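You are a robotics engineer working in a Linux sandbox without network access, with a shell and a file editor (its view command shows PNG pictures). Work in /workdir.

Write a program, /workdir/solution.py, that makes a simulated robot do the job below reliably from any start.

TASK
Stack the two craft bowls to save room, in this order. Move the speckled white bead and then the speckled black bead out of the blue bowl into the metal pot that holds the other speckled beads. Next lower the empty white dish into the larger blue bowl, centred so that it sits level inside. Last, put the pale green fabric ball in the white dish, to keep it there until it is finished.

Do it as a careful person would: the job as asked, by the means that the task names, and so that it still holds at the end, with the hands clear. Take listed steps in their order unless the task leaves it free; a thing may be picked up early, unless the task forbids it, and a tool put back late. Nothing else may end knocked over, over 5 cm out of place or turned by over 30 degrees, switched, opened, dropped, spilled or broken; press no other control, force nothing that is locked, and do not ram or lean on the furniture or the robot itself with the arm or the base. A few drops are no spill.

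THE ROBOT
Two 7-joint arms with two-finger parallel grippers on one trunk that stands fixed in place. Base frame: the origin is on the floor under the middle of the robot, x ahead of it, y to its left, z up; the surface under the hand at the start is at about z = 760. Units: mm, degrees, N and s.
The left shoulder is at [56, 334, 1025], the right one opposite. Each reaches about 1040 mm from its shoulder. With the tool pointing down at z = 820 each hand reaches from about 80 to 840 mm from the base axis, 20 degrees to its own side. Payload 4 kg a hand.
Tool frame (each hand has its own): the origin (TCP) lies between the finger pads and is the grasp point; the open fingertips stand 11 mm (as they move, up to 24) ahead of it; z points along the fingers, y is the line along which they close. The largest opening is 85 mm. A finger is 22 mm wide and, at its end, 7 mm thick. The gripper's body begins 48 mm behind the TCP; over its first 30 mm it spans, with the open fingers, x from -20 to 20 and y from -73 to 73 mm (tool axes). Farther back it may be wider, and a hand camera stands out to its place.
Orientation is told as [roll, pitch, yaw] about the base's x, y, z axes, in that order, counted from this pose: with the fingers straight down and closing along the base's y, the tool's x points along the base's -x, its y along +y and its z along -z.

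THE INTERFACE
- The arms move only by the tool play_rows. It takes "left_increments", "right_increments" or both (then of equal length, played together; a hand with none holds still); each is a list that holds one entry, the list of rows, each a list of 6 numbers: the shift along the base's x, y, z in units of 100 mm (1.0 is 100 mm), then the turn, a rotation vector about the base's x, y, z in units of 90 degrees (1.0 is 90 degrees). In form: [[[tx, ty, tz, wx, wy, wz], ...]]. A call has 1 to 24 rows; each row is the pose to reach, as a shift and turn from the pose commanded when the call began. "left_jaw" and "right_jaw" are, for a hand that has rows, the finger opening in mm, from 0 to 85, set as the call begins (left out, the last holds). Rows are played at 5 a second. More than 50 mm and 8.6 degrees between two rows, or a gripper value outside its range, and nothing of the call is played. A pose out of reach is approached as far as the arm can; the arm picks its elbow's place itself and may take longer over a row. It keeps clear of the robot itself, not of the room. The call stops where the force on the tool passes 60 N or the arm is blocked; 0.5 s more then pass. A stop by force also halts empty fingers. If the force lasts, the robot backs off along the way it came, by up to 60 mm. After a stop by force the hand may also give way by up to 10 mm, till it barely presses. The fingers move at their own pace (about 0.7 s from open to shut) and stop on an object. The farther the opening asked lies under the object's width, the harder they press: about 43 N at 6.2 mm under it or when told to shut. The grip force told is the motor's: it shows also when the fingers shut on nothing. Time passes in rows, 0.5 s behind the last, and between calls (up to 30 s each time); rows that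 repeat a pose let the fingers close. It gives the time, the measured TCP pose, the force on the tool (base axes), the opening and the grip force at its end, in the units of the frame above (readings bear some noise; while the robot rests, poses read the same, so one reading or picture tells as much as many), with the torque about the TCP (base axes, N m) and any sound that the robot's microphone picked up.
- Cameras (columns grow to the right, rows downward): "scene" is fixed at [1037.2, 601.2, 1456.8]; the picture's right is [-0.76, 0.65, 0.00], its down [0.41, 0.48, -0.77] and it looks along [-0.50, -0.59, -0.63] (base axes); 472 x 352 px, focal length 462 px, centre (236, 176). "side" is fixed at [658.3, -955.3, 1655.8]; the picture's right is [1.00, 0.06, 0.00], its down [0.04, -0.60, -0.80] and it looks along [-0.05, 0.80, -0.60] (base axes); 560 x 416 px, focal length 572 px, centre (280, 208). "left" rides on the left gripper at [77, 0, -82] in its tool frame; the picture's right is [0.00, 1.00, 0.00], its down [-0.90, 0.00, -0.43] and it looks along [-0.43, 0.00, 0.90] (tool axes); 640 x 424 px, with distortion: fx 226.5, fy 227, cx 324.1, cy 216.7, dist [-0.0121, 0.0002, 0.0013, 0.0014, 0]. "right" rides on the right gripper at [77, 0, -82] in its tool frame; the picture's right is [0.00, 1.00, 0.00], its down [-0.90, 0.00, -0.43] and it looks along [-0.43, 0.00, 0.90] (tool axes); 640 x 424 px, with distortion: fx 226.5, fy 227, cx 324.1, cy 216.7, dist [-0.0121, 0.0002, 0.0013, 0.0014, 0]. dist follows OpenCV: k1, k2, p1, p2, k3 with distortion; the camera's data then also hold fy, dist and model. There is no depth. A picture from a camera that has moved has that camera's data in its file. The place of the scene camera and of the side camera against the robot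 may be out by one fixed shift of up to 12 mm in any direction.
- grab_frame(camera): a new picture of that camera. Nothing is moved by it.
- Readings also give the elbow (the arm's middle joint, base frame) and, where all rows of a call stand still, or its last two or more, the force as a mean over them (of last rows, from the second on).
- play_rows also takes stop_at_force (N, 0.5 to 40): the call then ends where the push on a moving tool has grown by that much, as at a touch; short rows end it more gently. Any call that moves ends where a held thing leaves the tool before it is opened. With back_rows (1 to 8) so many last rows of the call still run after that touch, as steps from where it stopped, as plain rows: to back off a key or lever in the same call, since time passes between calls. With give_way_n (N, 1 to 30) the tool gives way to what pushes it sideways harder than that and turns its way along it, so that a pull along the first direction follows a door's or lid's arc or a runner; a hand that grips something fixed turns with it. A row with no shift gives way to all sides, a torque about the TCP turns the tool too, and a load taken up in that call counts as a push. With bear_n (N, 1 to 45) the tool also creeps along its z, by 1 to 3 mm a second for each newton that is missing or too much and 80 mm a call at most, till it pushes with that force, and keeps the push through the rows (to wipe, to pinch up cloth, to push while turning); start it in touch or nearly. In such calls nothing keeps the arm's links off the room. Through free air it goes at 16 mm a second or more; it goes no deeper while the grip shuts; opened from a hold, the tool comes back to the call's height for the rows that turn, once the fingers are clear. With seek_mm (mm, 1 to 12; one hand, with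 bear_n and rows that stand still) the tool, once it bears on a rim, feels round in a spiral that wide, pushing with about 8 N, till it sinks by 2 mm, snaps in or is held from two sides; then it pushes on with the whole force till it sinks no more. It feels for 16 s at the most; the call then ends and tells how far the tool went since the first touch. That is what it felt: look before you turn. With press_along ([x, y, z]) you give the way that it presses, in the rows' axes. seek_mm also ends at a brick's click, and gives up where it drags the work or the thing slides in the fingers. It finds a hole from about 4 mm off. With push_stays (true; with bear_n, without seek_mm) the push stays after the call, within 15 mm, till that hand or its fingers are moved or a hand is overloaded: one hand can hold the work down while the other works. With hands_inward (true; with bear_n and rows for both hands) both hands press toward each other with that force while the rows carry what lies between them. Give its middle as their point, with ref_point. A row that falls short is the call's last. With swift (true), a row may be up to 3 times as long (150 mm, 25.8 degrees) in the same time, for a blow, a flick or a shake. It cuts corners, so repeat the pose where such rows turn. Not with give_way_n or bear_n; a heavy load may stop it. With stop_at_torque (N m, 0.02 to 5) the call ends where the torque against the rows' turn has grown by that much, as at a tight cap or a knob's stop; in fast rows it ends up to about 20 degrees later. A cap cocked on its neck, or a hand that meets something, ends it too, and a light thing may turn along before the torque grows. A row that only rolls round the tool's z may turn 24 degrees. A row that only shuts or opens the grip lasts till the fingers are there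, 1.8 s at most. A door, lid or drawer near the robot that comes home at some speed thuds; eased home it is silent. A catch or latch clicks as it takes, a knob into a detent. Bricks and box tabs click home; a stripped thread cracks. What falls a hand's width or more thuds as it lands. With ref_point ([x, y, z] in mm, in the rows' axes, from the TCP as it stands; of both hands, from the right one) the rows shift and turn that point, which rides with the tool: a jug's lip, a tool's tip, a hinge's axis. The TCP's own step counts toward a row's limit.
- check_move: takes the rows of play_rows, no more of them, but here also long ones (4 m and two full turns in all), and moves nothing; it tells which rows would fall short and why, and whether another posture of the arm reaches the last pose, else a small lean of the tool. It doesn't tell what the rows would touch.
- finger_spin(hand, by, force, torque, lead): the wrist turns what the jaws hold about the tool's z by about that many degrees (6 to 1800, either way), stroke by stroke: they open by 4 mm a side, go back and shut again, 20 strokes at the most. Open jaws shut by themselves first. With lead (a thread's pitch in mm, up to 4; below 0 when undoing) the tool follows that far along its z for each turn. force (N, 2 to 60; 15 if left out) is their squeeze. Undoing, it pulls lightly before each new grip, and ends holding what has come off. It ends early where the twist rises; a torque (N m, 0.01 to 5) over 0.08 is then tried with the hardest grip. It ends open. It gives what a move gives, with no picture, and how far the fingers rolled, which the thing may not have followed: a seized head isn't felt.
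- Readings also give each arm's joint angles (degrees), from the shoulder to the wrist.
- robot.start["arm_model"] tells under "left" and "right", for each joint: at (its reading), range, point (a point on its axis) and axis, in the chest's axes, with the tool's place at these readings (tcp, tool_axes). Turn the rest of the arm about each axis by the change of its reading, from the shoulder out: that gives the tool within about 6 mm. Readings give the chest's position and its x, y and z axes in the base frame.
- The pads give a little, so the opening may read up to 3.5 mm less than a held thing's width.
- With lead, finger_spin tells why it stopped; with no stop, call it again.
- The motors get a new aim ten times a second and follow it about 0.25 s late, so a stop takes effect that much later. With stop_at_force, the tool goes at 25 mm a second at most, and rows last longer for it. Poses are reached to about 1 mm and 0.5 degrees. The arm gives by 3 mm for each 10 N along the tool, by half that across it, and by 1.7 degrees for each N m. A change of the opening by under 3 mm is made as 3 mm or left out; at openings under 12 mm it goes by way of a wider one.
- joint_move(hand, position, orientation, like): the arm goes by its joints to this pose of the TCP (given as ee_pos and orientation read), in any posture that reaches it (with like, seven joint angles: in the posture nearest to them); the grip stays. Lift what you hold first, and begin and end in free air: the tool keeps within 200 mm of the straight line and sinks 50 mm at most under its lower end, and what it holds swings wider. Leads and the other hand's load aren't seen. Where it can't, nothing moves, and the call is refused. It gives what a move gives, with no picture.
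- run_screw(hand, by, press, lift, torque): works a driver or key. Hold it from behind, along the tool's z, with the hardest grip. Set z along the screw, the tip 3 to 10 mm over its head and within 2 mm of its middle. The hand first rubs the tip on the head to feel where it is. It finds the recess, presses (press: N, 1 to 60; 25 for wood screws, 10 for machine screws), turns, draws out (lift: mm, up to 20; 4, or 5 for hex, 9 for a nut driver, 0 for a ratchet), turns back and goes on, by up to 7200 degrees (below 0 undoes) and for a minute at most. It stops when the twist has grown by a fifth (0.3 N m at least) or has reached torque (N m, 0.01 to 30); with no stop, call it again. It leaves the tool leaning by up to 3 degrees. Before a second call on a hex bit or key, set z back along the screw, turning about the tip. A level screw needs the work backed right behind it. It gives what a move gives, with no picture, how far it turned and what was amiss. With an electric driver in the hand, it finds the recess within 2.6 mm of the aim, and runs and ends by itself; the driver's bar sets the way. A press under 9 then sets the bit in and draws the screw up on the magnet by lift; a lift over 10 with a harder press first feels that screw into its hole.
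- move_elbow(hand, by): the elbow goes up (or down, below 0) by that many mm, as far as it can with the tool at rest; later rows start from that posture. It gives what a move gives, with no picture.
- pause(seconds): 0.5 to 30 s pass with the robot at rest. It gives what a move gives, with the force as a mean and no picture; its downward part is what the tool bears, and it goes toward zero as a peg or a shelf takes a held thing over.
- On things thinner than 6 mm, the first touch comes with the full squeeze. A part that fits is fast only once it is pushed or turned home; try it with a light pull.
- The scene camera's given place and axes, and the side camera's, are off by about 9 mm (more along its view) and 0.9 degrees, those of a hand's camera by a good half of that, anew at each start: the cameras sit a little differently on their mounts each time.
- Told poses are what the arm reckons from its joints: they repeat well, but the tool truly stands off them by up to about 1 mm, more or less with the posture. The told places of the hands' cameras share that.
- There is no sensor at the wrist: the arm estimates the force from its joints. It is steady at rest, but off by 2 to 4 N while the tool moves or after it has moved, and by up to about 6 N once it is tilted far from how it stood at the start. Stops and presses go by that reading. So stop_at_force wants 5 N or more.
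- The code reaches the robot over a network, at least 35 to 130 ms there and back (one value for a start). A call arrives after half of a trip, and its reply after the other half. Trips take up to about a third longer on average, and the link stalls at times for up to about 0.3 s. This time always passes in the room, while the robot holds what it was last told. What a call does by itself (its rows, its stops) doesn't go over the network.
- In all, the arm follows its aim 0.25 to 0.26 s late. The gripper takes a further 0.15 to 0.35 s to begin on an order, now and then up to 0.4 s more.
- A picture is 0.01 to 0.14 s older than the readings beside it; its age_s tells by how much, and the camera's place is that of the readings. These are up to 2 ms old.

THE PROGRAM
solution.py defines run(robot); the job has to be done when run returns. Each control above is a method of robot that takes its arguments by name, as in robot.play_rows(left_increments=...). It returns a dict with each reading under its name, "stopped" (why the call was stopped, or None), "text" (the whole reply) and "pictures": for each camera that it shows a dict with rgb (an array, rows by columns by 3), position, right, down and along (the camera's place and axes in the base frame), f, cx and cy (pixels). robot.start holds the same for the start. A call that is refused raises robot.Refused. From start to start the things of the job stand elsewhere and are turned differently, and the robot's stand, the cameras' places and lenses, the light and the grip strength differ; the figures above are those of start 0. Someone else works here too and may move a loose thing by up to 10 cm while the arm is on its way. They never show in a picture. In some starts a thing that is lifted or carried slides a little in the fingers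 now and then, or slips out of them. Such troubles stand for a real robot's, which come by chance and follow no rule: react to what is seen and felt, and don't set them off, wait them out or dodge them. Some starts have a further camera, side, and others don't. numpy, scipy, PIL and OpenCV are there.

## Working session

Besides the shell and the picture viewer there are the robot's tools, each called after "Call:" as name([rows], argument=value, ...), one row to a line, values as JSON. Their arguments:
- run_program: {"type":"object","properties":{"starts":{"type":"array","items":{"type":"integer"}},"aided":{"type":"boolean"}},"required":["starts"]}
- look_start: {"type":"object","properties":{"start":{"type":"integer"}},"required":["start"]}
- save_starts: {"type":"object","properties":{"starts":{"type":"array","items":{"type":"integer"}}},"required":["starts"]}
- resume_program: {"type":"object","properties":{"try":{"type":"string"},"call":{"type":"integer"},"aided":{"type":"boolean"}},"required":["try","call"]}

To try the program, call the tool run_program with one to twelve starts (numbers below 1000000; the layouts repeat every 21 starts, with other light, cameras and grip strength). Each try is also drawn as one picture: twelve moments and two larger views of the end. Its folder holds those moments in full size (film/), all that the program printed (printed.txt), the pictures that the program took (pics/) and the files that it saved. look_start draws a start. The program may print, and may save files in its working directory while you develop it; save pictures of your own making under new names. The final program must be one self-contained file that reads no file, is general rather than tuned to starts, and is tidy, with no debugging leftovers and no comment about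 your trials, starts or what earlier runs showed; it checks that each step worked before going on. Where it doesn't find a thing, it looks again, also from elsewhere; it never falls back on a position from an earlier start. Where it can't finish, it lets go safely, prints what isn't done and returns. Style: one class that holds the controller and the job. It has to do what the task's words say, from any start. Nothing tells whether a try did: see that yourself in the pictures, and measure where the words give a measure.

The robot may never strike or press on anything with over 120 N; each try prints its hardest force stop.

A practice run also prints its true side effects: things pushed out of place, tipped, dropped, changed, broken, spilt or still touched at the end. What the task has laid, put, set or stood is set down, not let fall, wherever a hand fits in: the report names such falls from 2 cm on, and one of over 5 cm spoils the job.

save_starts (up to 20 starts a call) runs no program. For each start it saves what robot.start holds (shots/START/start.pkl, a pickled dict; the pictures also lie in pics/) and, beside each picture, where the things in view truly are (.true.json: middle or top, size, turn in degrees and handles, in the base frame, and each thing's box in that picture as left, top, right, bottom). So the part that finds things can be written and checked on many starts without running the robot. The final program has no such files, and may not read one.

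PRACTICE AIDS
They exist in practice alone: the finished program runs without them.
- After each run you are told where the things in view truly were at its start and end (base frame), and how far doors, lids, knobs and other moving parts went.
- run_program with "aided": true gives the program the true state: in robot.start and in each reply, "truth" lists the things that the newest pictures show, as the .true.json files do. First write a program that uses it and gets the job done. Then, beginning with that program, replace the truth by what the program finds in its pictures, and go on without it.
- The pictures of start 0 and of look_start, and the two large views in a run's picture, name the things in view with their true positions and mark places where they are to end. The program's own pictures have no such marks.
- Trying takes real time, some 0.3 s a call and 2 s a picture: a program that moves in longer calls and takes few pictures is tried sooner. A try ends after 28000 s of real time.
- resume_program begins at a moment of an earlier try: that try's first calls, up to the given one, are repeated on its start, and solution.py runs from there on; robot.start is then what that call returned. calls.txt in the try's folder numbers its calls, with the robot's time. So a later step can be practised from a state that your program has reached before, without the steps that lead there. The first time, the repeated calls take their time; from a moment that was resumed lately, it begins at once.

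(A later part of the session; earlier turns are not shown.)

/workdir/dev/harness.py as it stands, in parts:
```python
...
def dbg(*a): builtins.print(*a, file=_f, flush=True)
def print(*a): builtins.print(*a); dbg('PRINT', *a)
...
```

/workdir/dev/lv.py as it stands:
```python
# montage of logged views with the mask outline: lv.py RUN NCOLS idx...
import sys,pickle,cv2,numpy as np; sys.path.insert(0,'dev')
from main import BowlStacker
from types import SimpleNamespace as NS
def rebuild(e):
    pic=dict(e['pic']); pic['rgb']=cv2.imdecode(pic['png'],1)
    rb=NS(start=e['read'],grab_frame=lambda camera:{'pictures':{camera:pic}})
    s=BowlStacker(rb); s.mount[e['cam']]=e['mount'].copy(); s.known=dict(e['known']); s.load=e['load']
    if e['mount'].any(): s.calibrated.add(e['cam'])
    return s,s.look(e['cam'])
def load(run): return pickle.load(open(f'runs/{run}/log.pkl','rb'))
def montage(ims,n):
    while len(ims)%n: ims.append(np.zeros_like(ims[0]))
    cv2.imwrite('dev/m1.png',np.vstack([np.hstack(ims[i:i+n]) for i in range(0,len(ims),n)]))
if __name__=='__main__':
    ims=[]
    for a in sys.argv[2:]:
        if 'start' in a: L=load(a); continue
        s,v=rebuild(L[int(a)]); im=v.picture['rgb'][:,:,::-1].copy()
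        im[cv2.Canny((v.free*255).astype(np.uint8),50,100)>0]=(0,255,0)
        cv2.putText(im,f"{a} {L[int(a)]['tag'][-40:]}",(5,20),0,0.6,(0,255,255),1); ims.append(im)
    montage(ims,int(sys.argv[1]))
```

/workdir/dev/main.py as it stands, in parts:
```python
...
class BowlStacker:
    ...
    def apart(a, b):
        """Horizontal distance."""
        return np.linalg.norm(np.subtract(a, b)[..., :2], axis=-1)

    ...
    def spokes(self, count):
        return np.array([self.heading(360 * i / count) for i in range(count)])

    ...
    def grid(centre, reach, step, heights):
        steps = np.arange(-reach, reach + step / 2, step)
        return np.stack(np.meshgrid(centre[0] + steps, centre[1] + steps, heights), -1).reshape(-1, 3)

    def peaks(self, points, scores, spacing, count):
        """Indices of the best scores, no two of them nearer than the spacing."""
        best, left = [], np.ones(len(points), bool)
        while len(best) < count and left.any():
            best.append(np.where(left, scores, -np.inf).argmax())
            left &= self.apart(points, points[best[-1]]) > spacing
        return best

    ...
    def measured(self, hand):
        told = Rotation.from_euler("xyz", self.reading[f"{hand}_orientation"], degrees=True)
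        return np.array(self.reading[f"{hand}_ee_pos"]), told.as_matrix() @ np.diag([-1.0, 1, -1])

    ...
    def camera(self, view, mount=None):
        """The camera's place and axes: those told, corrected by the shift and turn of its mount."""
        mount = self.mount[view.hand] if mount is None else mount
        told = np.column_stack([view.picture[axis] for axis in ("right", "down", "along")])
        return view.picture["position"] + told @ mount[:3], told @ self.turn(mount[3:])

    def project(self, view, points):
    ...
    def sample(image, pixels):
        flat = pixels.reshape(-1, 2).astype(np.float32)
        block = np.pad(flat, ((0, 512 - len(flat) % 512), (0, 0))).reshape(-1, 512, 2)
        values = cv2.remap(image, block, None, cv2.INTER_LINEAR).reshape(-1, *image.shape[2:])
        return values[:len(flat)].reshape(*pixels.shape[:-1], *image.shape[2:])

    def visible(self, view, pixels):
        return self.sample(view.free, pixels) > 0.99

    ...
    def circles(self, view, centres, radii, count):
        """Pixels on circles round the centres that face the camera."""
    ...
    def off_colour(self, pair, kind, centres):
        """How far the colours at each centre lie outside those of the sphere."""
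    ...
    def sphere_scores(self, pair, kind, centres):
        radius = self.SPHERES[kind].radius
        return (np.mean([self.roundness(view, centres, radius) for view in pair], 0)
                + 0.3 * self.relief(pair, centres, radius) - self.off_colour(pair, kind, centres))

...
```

Call:
run_program(starts=[2303,2304,2305], aided=true)

```text
start 2303: the program ran to its end; ended at 384 s after 249 calls; force stops 0; side effects: none; picture: runs/016_start2303/film.png
truly, at the start (base frame, mm): finished fabric bead middle [570.0, 68.0, 780.0], turned -90.0 degrees; pot of finished beads middle [936.0, 340.0, 790.0], turned -124.0 degrees; finished fabric bead middle [570.0, 32.0, 780.0], turned -90.0 degrees; sorting dish middle [689.0, 439.0, 776.0], turned 45.0 degrees; scrap bowl middle [570.0, 50.0, 782.0], turned -90.0 degrees; fabric ball middle [855.0, -170.0, 781.0], turned -90.0 degrees
truly, at the end (base frame, mm): finished fabric bead middle [952.0, 336.0, 795.0], turned -78.0 degrees; pot of finished beads middle [936.0, 340.0, 790.0], turned -124.0 degrees; finished fabric bead middle [876.0, 347.0, 833.0], turned 164.0 degrees; sorting dish middle [689.0, 439.0, 776.0], turned 45.0 degrees; scrap bowl middle [570.0, 50.0, 782.0], turned -90.0 degrees; fabric ball middle [855.0, -170.0, 781.0], turned -90.0 degrees
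truly, parts that move: bail of the pot of finished beads turns from 0 (shut) to 165 (open) degrees: -0 at the start, -0 to -0 on the way, -0 at the end; craft scale tare button slides from 0 (shut) to 2 (open) mm: -0 at the start, -0 to -0 on the way, -0 at the end
Trying again: STAGED drop of the white bead at [680.8 119.8 860. ].
Trying again: STAGED drop of the white bead at [856.6 299.9 860. ].
Trying again: STAGED drop of the white bead at [771.6  50.4 860. ].
Trying again: STAGED drop of the black bead at [625.8  74.7 860. ].
Trying again: STAGED drop of the black bead at [882.  329.6 860. ].
Giving up: the black bead is nowhere to be seen.
Not done: the black bead into the pot; the dish into the bowl; the ball into the dish.

start 2304: the program ran to its end; ended at 416 s after 285 calls; force stops 0; side effects: none; picture: runs/016_start2304/film.png
truly, at the start (base frame, mm): finished fabric bead middle [620.0, -32.0, 780.0], turned -90.0 degrees; pot of finished beads middle [781.0, 264.0, 790.0], turned 100.0 degrees; finished fabric bead middle [620.0, -68.0, 780.0], turned -90.0 degrees; sorting dish middle [542.0, 169.0, 776.0], turned -20.0 degrees; scrap bowl middle [620.0, -50.0, 782.0], turned -90.0 degrees; fabric ball middle [905.0, -270.0, 781.0], turned -90.0 degrees
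truly, at the end (base frame, mm): finished fabric bead middle [748.0, 282.0, 787.0], turned -147.0 degrees; pot of finished beads middle [781.0, 264.0, 790.0], turned 100.0 degrees; finished fabric bead middle [796.0, 256.0, 795.0], turned -179.0 degrees; sorting dish middle [619.0, -46.0, 783.0], turned -28.0 degrees; scrap bowl middle [619.0, -46.0, 782.0], turned -90.0 degrees; fabric ball middle [601.0, -52.0, 788.0], turned 107.0 degrees
truly, parts that move: bail of the pot of finished beads turns from 0 (shut) to 165 (open) degrees: -0 at the start, -0 to -0 on the way, -0 at the end; craft scale tare button slides from 0 (shut) to 2 (open) mm: -0 at the start, -0 to -0 on the way, -0 at the end; sewing box lid turns from 0 (shut) to 93 (open) degrees: -0 at the start, -0 to -0 on the way, -0 at the end; bail of the small aluminium pot turns from 0 (shut) to 165 (open) degrees: -0 at the start, -0 to -0 on the way, -0 at the end
Trying again: STAGED drop of the white bead at [719.8 242.8 860. ].
Trying again: STAGED drop of the black bead at [750.9   8.8 860. ].
Trying again: STAGED drop of the black bead at [553.2 178.  860. ].
Trying again: STAGED drop of the black bead at [851.5   9.4 860. ].
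Trying again: STAGED drop of the ball at [ 889.9 -304.9  860. ].
Trying again: STAGED drop of the ball at [689.9 -84.9 860. ].
Trying again: STAGED drop of the ball at [661.8 -64.4 860. ].
The job is done.

start 2305: the program ran to its end; ended at 335 s after 214 calls; force stops 0; side effects: none; picture: runs/016_start2305/film.png
truly, at the start (base frame, mm): finished fabric bead middle [520.0, -32.0, 780.0], turned -90.0 degrees; pot of finished beads middle [706.0, 181.0, 790.0], turned 145.0 degrees; finished fabric bead middle [520.0, -68.0, 780.0], turned -90.0 degrees; sorting dish middle [491.0, 106.0, 776.0], turned -173.0 degrees; scrap bowl middle [520.0, -50.0, 782.0], turned -90.0 degrees; fabric ball middle [805.0, -269.0, 781.0], turned -90.0 degrees; bail of the pot of finished beads middle [664.0, 210.0, 822.0], turned to -0.0 degrees (shut 0.0, open 165.0); finished fabric bead middle [679.0, 188.0, 777.0], turned 45.0 degrees; finished fabric bead middle [699.0, 209.0, 777.0], turned 45.0 degrees; finished fabric bead middle [686.0, 161.0, 777.0], turned 45.0 degrees; finished fabric bead middle [706.0, 181.0, 777.0], turned 45.0 degrees; finished fabric bead middle [726.0, 201.0, 777.0], turned 45.0 degrees; finished fabric bead middle [714.0, 154.0, 777.0], turned 45.0 degrees; finished fabric bead middle [734.0, 174.0, 777.0], turned 45.0 degrees
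truly, at the end (base frame, mm): finished fabric bead middle [668.0, 129.0, 772.0], turned 5.0 degrees; pot of finished beads middle [706.0, 181.0, 790.0], turned 145.0 degrees; finished fabric bead middle [520.0, -68.0, 780.0], turned -90.0 degrees; sorting dish middle [488.0, 105.0, 776.0], turned -173.0 degrees; scrap bowl middle [520.0, -50.0, 782.0], turned -90.0 degrees; fabric ball middle [805.0, -269.0, 781.0], turned -90.0 degrees; bail of the pot of finished beads middle [664.0, 210.0, 822.0], turned to -0.0 degrees (shut 0.0, open 165.0); finished fabric bead middle [679.0, 188.0, 777.0], turned 45.0 degrees; finished fabric bead middle [699.0, 209.0, 777.0], turned 45.0 degrees; finished fabric bead middle [686.0, 161.0, 777.0], turned 45.0 degrees
truly, parts that move: bail of the pot of finished beads turns from 0 (shut) to 165 (open) degrees: -0 at the start, -0 to -0 on the way, -0 at the end; craft scale tare button slides from 0 (shut) to 2 (open) mm: -0 at the start, -0 to -0 on the way, -0 at the end
Trying again: STAGED drop of the white bead at [461.1 114.3 860. ].
Trying again: STAGED drop of the white bead at [550.6 104.7 860. ].
Giving up: the white bead is nowhere to be seen.
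Not done: the white bead into the pot; the black bead into the pot; the dish into the bowl; the ball into the dish.
```

```bash
cd /workdir; python3 - <<'E'
import sys; sys.path.insert(0,'dev')
from lv import *
ims=[]
for run,kind,p,i0 in (('016_start2305','white bead',[668,129,772.5],None),('016_start2303','black bead',[876,347,833.],None)):
    L=load(run); p=np.array(p,float)
    txt=open(f'runs/{run}/dbg.txt').read().split('DROP')[-1]
    idx=[int(l[1:].split()[0]) for l in txt.split('\n') if l.startswith('#')]
    out=[]
    for i in idx[::2]:
        s,a=rebuild(L[i]); s,b=rebuild(L[i+1])
        if not all(s.visible(v,s.project(v,p[None]))[0] for v in (a,b)): continue
        g=s.grid(p,3,1,[p[2]]); sc=s.sphere_scores([a,b],kind,g); c=g[sc.argmax()][None]
        cam=s.camera(a)[0]
        out.append(f"{i} cam{(cam-p).round().astype(int)} sc{sc.max():.2f} oc{s.off_colour([a,b],kind,c)[0]:.2f}")
        if len(out)<=6:
            u=s.project(a,p[None])[0]; im=cv2.getRectSubPix(a.picture['rgb'],(100,100),tuple(map(float,u)))[...,::-1]
            ims.append(cv2.resize(im,None,fx=2,fy=2))
    print(run,'; '.join(out[:10]))
montage(ims,6)
E
for s in 2303 2304 2305; do echo == $s; cat runs/016_start$s/dbg.txt | awk '/^DROP/{printf "\n%s",$0;n=0;next} /sphere/&&!/NONE/&&n<3{n++; s=$0; sub(/.*sphere/,"",s); sub(/ oc.*err/,"",s); gsub(/ +/," ",s); printf " |%s",s}' | cut -c1-230; echo; done
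```

```text
016_start2305 22 cam[-105  -63  232] sc0.66 oc0.05; 24 cam[ 13 -40 232] sc-0.75 oc0.20; 26 cam[-169 -190  233] sc1.07 oc0.00; 28 cam[-145 -221  233] sc1.05 oc0.00; 30 cam[ 18 -38 233] sc-0.78 oc0.22; 32 cam[-168 -191  232] sc1.07 oc0.00; 34 cam[ 58  15 232] sc-1.94 oc1.85; 36 cam[-166 -190  233] sc1.06 oc0.00; 38 cam[ 14 -42 232] sc-0.78 oc0.17; 40 cam[-110 -130  233] sc1.04 oc0.00
016_start2303 57 cam[-17 -45 178] sc0.77 oc0.00; 61 cam[ 15 -35 174] sc0.80 oc0.00; 63 cam[ -7 -53 177] sc0.79 oc0.00; 79 cam[-33 -44 241] sc0.72 oc0.00; 83 cam[ -7 -35 234] sc0.72 oc0.00; 85 cam[-24 -54 239] sc0.69 oc0.00; 89 cam[ -58 -307  233] sc0.83 oc0.00
== 2303
 | white bead [570.8 67.8 781. ] sc1.10 [ 0.8 -0.2 1. ] | black bead [570.8 31.8 781. ] sc0.86 [ 0.8 -0.2 1. ] |
DROP white bead bowl (110, 70) | white bead [668.8 91.8 772.5] sc1.02 [ 0.8 -0.2 0.5] | |
DROP white bead pot (-80, -40) | white bead [853.6 298.9 772.5] sc1.00 [ 0.6 -0.1 0.5] | |
DROP white bead bowl (200, 0) | white bead [772.6 44.4 778.5] sc0.99 [ 0.6 -0.6 0.5] | |
DROP black bead bowl (55, 25) | black bead [685.8 122.7 772.5] sc0.89 [-0.2 -0.3 -0.5] | black bead [685.8 122.7 772.5] sc0.95 [-0.2 -0.3 -0.5] |
DROP black bead pot (-55, -10)

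== 2304
 | white bead [621.8 -32.9 781. ] sc1.10 [ 1.8 -0.9 1. ] | black bead [620.8 -68.9 781. ] sc0.83 [ 0.8 -0.9 1. ] |
DROP white bead pot (-62, -20) | white bead [749. 279.7 790. ] sc0.95 [ 1. -2.3 3. ] | white bead [749.8 280.7 789.8] sc1.07 [ 1.8 -1.3 2.8] | black bead [620.9 -70.2 781. ] sc0.84 [ 0.9 -2.2 1. ]
DROP black bead bowl (130, 60) | black bead [752.9 0.8 772.5] sc0.83 [-1.1 -1.2 -3.5] | |
DROP black bead dish (10, 10) | black bead [540.4 153.6 777.9] sc0.84 [ 3.4 -1.4 -1.1] | |
DROP black bead bowl (230, 60) | black bead [838.5 -9.6 778.5] sc0.94 [ 0.5 -1.6 0.5] | |
DROP ball bowl (270, -260) | ball [ 796.9 -315.9 778.7] sc1.08 [-2.1 -0.9 -4.3] | ball [ 796.9 -314.9 778.7] sc1.11 [-2.1 0.1 -4.3] |
DROP ball bowl (70, -40) | ball [672.9 10.1 772.7] sc0.72 [ 0.9 2.1 -4.3] | ball [671.9 6.1 772.7] sc0.96 [-0.1 -1.9 -4.3] |
DROP ball bowl (42, -20) | ball [597.7 -53.2 783.6] sc0.98 [-3.3 -1.2 -4.4] | ball [600. -53.4 783.6] sc0.98 [-1. -1.4 -4.4]

== 2305
 | white bead [519.7 -32.9 780.8] sc1.07 [-0.3 -0.9 0.8] | black bead [518.7 -69.9 780.8] sc0.77 [-1.3 -1.9 0.8] |
DROP white bead dish (-30, 10) | white bead [473.6 95.7 777.5] sc0.92 [-0.4 -1.3 -1.5] | |
DROP white bead dish (60, 0) | white bead [664.6 126.7 778.5] sc0.73 [-3.4 -2.3 6.5] | white bead [496.6 -20.3 780.4] sc0.89 [-23.4 47.7 0.4] | white bead [668.6 128.7 772.5] sc1.06 [ 0.6 -0.3 0.5]
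```

View /workdir/dev/m1.png

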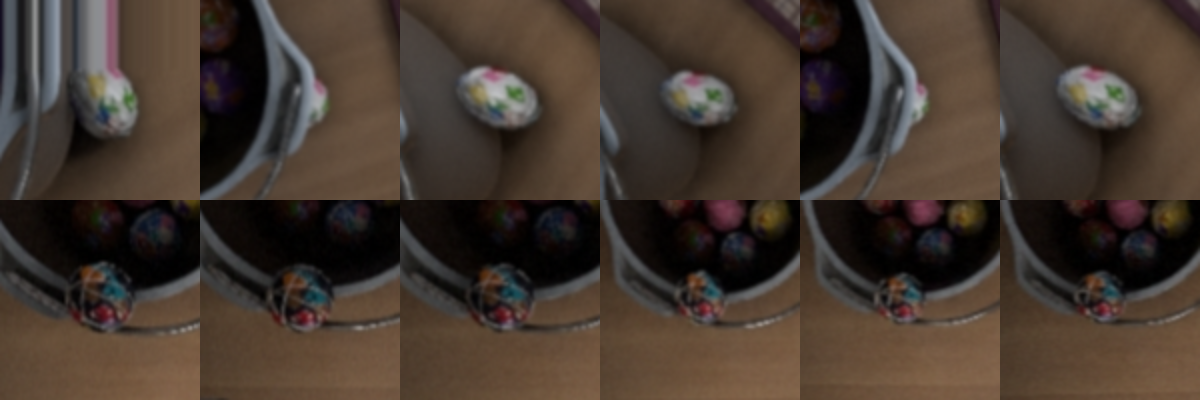

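```bash
cd /workdir && cat > dev/t16.py <<'E'
import sys,glob,numpy as np; sys.path.insert(0,'dev')
from lv import *
from multiprocessing import Pool
def best(s,pair,kind,c):
    for v in pair: c=c[s.visible(v,s.project(v,c))]
    c=c[s.off_colour(pair,kind,c)<0.15] if len(c) else c
    if not len(c): return 0
    return max(s.sphere_scores(pair,kind,s.grid(c[i],3,1,[c[i,2]])).max() for i in s.peaks(c,s.sphere_scores(pair,kind,c),12,3))
def one(run):
    L=load(run); r=[0]*6; i=0; nb=0
    while i<len(L)-1:
        e=L[i]
        if e['tag'] in('move_bead','move_bead/find','move_dish/find') and L[i+1]['tag']==e['tag'] and e['mount'].any():
            s,a=rebuild(e); s,b=rebuild(L[i+1]); P,R=s.measured('left'); place=P+R@[50,-28,135]
            tp=[t for t in e['truth'] if t['name']=='pot of finished beads']; tb=[t for t in e['truth'] if t['name']=='scrap bowl']
            if tp and s.apart(tp[0]['centre'],place)<200:
                pot=np.r_[tp[0]['centre'][:2],820.5]; per=np.concatenate([pot+s.spokes(120)*q+[0,0,12.5] for q in (57,60,63,66)])
                for k,kind in enumerate(('white bead','black bead')):
                    r[k]=max(r[k],best(s,[a,b],kind,per))
                    if e['tag']=='move_bead/find': r[2+k]=max(r[2+k],best(s,[a,b],kind,s.grid(pot,39,3,[790.5,796.5])))
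            if tb and e['tag']=='move_dish/find' and s.apart(tb[0]['centre'],place)<200 and nb<2:
                nb+=1
                for k,kind in enumerate(('white bead','black bead')): r[4+k]=max(r[4+k],best(s,[a,b],kind,s.grid(tb[0]['centre'],36,3,[780.5])))
            i+=1
        i+=1
    return r
runs=[r[5:] for r in sorted(glob.glob('runs/01[02345]_*'))]
R=np.array(Pool(4).map(one,runs)); np.set_printoptions(precision=2,suppress=True,linewidth=200)
for n,c in zip(('perch w','perch b','pot w','pot b','bowl w','bowl b'),R.T): print(n,np.sort(c)[::-1][:8],runs[c.argmax()])
E
python3 dev/t16.py; python3 dev/lv.py 2 016_start2305 26 27
```

```text
perch w [0.31 0.29 0.26 0.17 0.16 0.16 0.15 0.15] 013_start25
perch b [0.44 0.41 0.37 0.37 0.36 0.32 0.32 0.3 ] 013_start23
pot w [0.19 0.15 0.13 0.12 0.11 0.08 0.05 0.04] 012_start100
pot b [0.6  0.59 0.55 0.53 0.52 0.49 0.46 0.45] 013_start23
bowl w [0.53 0.53 0.47 0.46 0.46 0.46 0.46 0.45] 012_start19
bowl b [0.35 0.29 0.29 0.28 0.28 0.27 0.27 0.24] 014_start2102
```

View /workdir/dev/m1.png

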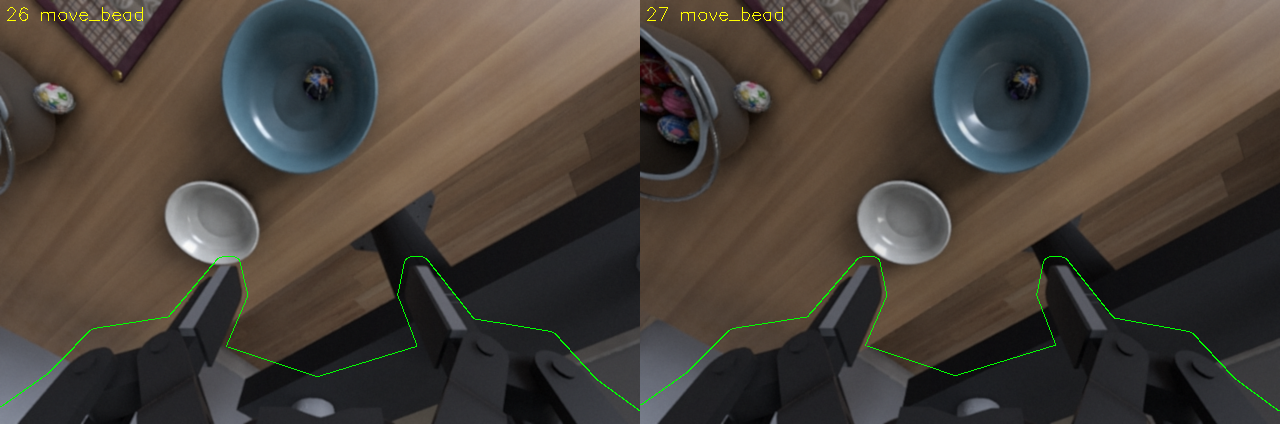

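```bash
cd /workdir && cat > dev/t17.py <<'E'
import sys,glob,re,numpy as np; sys.path.insert(0,'dev')
from lv import *
np.set_printoptions(precision=3,suppress=True,linewidth=200)
rows={'white':[],'black':[],'false':[]}
for run in sorted(glob.glob('runs/01[023456]_*')):
    L=load(run[5:]); cur=None
    for l in open(run+'/dbg.txt'):
        if l[0]=='#': cur=int(l[1:].split()[0])
        m=re.match(r' +sphere (white|black) bead \[([^\]]*)\] sc(\S+) .*err \[([^\]]*)\]',l)
        if not m: continue
        c=np.array(m[2].split(),float)[None]; err=np.linalg.norm(np.array(m[4].split(),float)[:2])
        s,a=rebuild(L[cur-1]); s,b=rebuild(L[cur])
        sh=np.hstack([s.sample(v.shade,s.circles(v,c,12.5*np.array([.35,.75]),12)) for v in (a,b)]); o=np.sort(sh,1)
        f=[float(m[3]),o[0,10,0],o[0,24,1],o[0,24,2],sh[0,:,1].std(),sh[0,:,2].std(),o[0,6,1],sh[0,:,0].std()]
        rows[m[1] if err<8 else 'false'].append(f)
        if err>=8: print(run,cur,m[1],c,np.array(f))
print('score light blue green sdB sdG lowB sdL')
for k in('white','black'):
    r=np.array(rows[k]); print(k,len(r)); print(np.quantile(r,[0,.03,.5,.97,1],axis=0))
E
python3 dev/t17.py
```

```text
runs/016_start2305 25 white [[496.6 -20.3 780.4]] [0.89  0.563 0.121 0.006 0.086 0.006 0.024 0.287]
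runs/016_start2305 31 white [[496.6 -20.3 780.3]] [0.88  0.52  0.116 0.006 0.085 0.008 0.036 0.285]
runs/016_start2305 35 white [[498.6 -19.7 780.6]] [0.79  0.329 0.141 0.005 0.082 0.012 0.048 0.39 ]
runs/016_start2305 39 white [[496.7 -20.5 780.5]] [0.88  0.541 0.112 0.005 0.086 0.007 0.029 0.288]
runs/016_start2305 43 white [[496.6 -20.4 780.4]] [0.89  0.55  0.111 0.005 0.085 0.007 0.033 0.286]
runs/016_start2305 63 white [[498.6 -18.7 780.5]] [0.9   0.557 0.11  0.006 0.081 0.006 0.025 0.269]
runs/016_start2305 69 white [[497.7 -18.7 780.6]] [0.9   0.557 0.119 0.006 0.082 0.007 0.024 0.27 ]
runs/016_start2305 73 white [[498.6 -18.4 781. ]] [0.9   0.515 0.092 0.006 0.077 0.006 0.036 0.262]
runs/016_start2305 77 white [[497.7 -19.6 780.5]] [0.91  0.451 0.107 0.006 0.088 0.007 0.024 0.297]
runs/016_start2305 81 white [[498.5 -18.6 780.4]] [0.91  0.564 0.106 0.007 0.083 0.005 0.017 0.271]
score light blue green sdB sdG lowB sdL
white 109
[[ 0.71  -0.303 -0.135 -0.029  0.068  0.011 -0.349  0.178]
 [ 0.885 -0.258 -0.115 -0.016  0.072  0.021 -0.328  0.201]
 [ 1.09   0.074 -0.018 -0.001  0.111  0.073 -0.118  0.285]
 [ 1.14   0.274  0.104  0.032  0.174  0.102  0.033  0.378]
 [ 1.17   0.318  0.125  0.033  0.202  0.128  0.055  0.437]]
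black 121
[[ 0.69  -1.388 -0.216 -0.072  0.152  0.048 -0.735  0.275]
 [ 0.736 -1.275 -0.098 -0.063  0.199  0.05  -0.525  0.363]
 [ 0.83  -0.95   0.103 -0.047  0.249  0.06  -0.259  0.458]
 [ 0.934 -0.619  0.236 -0.023  0.329  0.13  -0.048  0.56 ]
 [ 0.98  -0.489  0.306 -0.015  0.451  0.189  0.013  0.613]]
```

```bash
cd /workdir && sed -i "s/        if err>=8: print(run,cur,m\[1\],c,np.array(f))/        if err<8 and m[1]=='white' and f[5]<0.04: print(run,cur,m[1],c,np.array(f)); u=s.project(b,c)[0]; ims.append(cv2.resize(cv2.getRectSubPix(b.picture['rgb'],(60,60),tuple(map(float,u)))[...,::-1],None,fx=3,fy=3))/; s/^rows=/ims=[];rows=/; /^print('score/,\$d" dev/t17.py && echo "montage(ims,7)" >> dev/t17.py && python3 dev/t17.py
```

```text
runs/012_start100 28 white [[694.2 193.2 796.2]] [ 1.1    0.125 -0.039  0.002  0.122  0.04  -0.08   0.264]
runs/012_start15 32 white [[795.  254.7 789.4]] [ 1.04   0.019 -0.051 -0.002  0.072  0.027 -0.111  0.275]
runs/012_start19 40 white [[965.4 264.  795.2]] [ 1.17  -0.062 -0.089 -0.003  0.128  0.021 -0.154  0.288]
runs/013_start23 27 white [[911.9 187.7 795.7]] [ 1.12  -0.038 -0.135  0.013  0.073  0.025 -0.176  0.251]
runs/013_start24 23 white [[855.4 260.8 795.2]] [ 1.15  -0.057 -0.001 -0.016  0.071  0.025 -0.066  0.324]
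runs/013_start25 23 white [[733.  343.2 795.7]] [ 1.15   0.063  0.024 -0.015  0.069  0.011 -0.031  0.266]
runs/013_start36 23 white [[794.2 263.9 795.8]] [ 1.11   0.07  -0.096 -0.006  0.076  0.029 -0.145  0.279]
runs/014_start2104 23 white [[733.2 341.1 796.1]] [ 1.09  -0.012 -0.069  0.033  0.092  0.012 -0.109  0.318]
runs/014_start2105 27 white [[904.9 196.6 796.9]] [ 1.1   -0.15  -0.031 -0.001  0.123  0.039 -0.145  0.437]
runs/014_start2108 27 white [[695.2 425.  796.5]] [ 1.09  -0.147 -0.056  0.007  0.086  0.021 -0.161  0.358]
runs/015_start2200 21 white [[694.4 190.3 796.6]] [ 1.11   0.196  0.033 -0.003  0.158  0.018 -0.07   0.211]
runs/015_start2201 27 white [[929.3 151.3 796.2]] [ 1.05  -0.018  0.049 -0.006  0.17   0.023 -0.097  0.317]
runs/015_start2202 23 white [[843.9 238.2 794.9]] [ 1.1    0.04  -0.078 -0.008  0.084  0.038 -0.121  0.257]
runs/015_start2203 27 white [[963.8 264.7 795.6]] [ 1.11  -0.113 -0.052 -0.011  0.16   0.024 -0.087  0.252]
```

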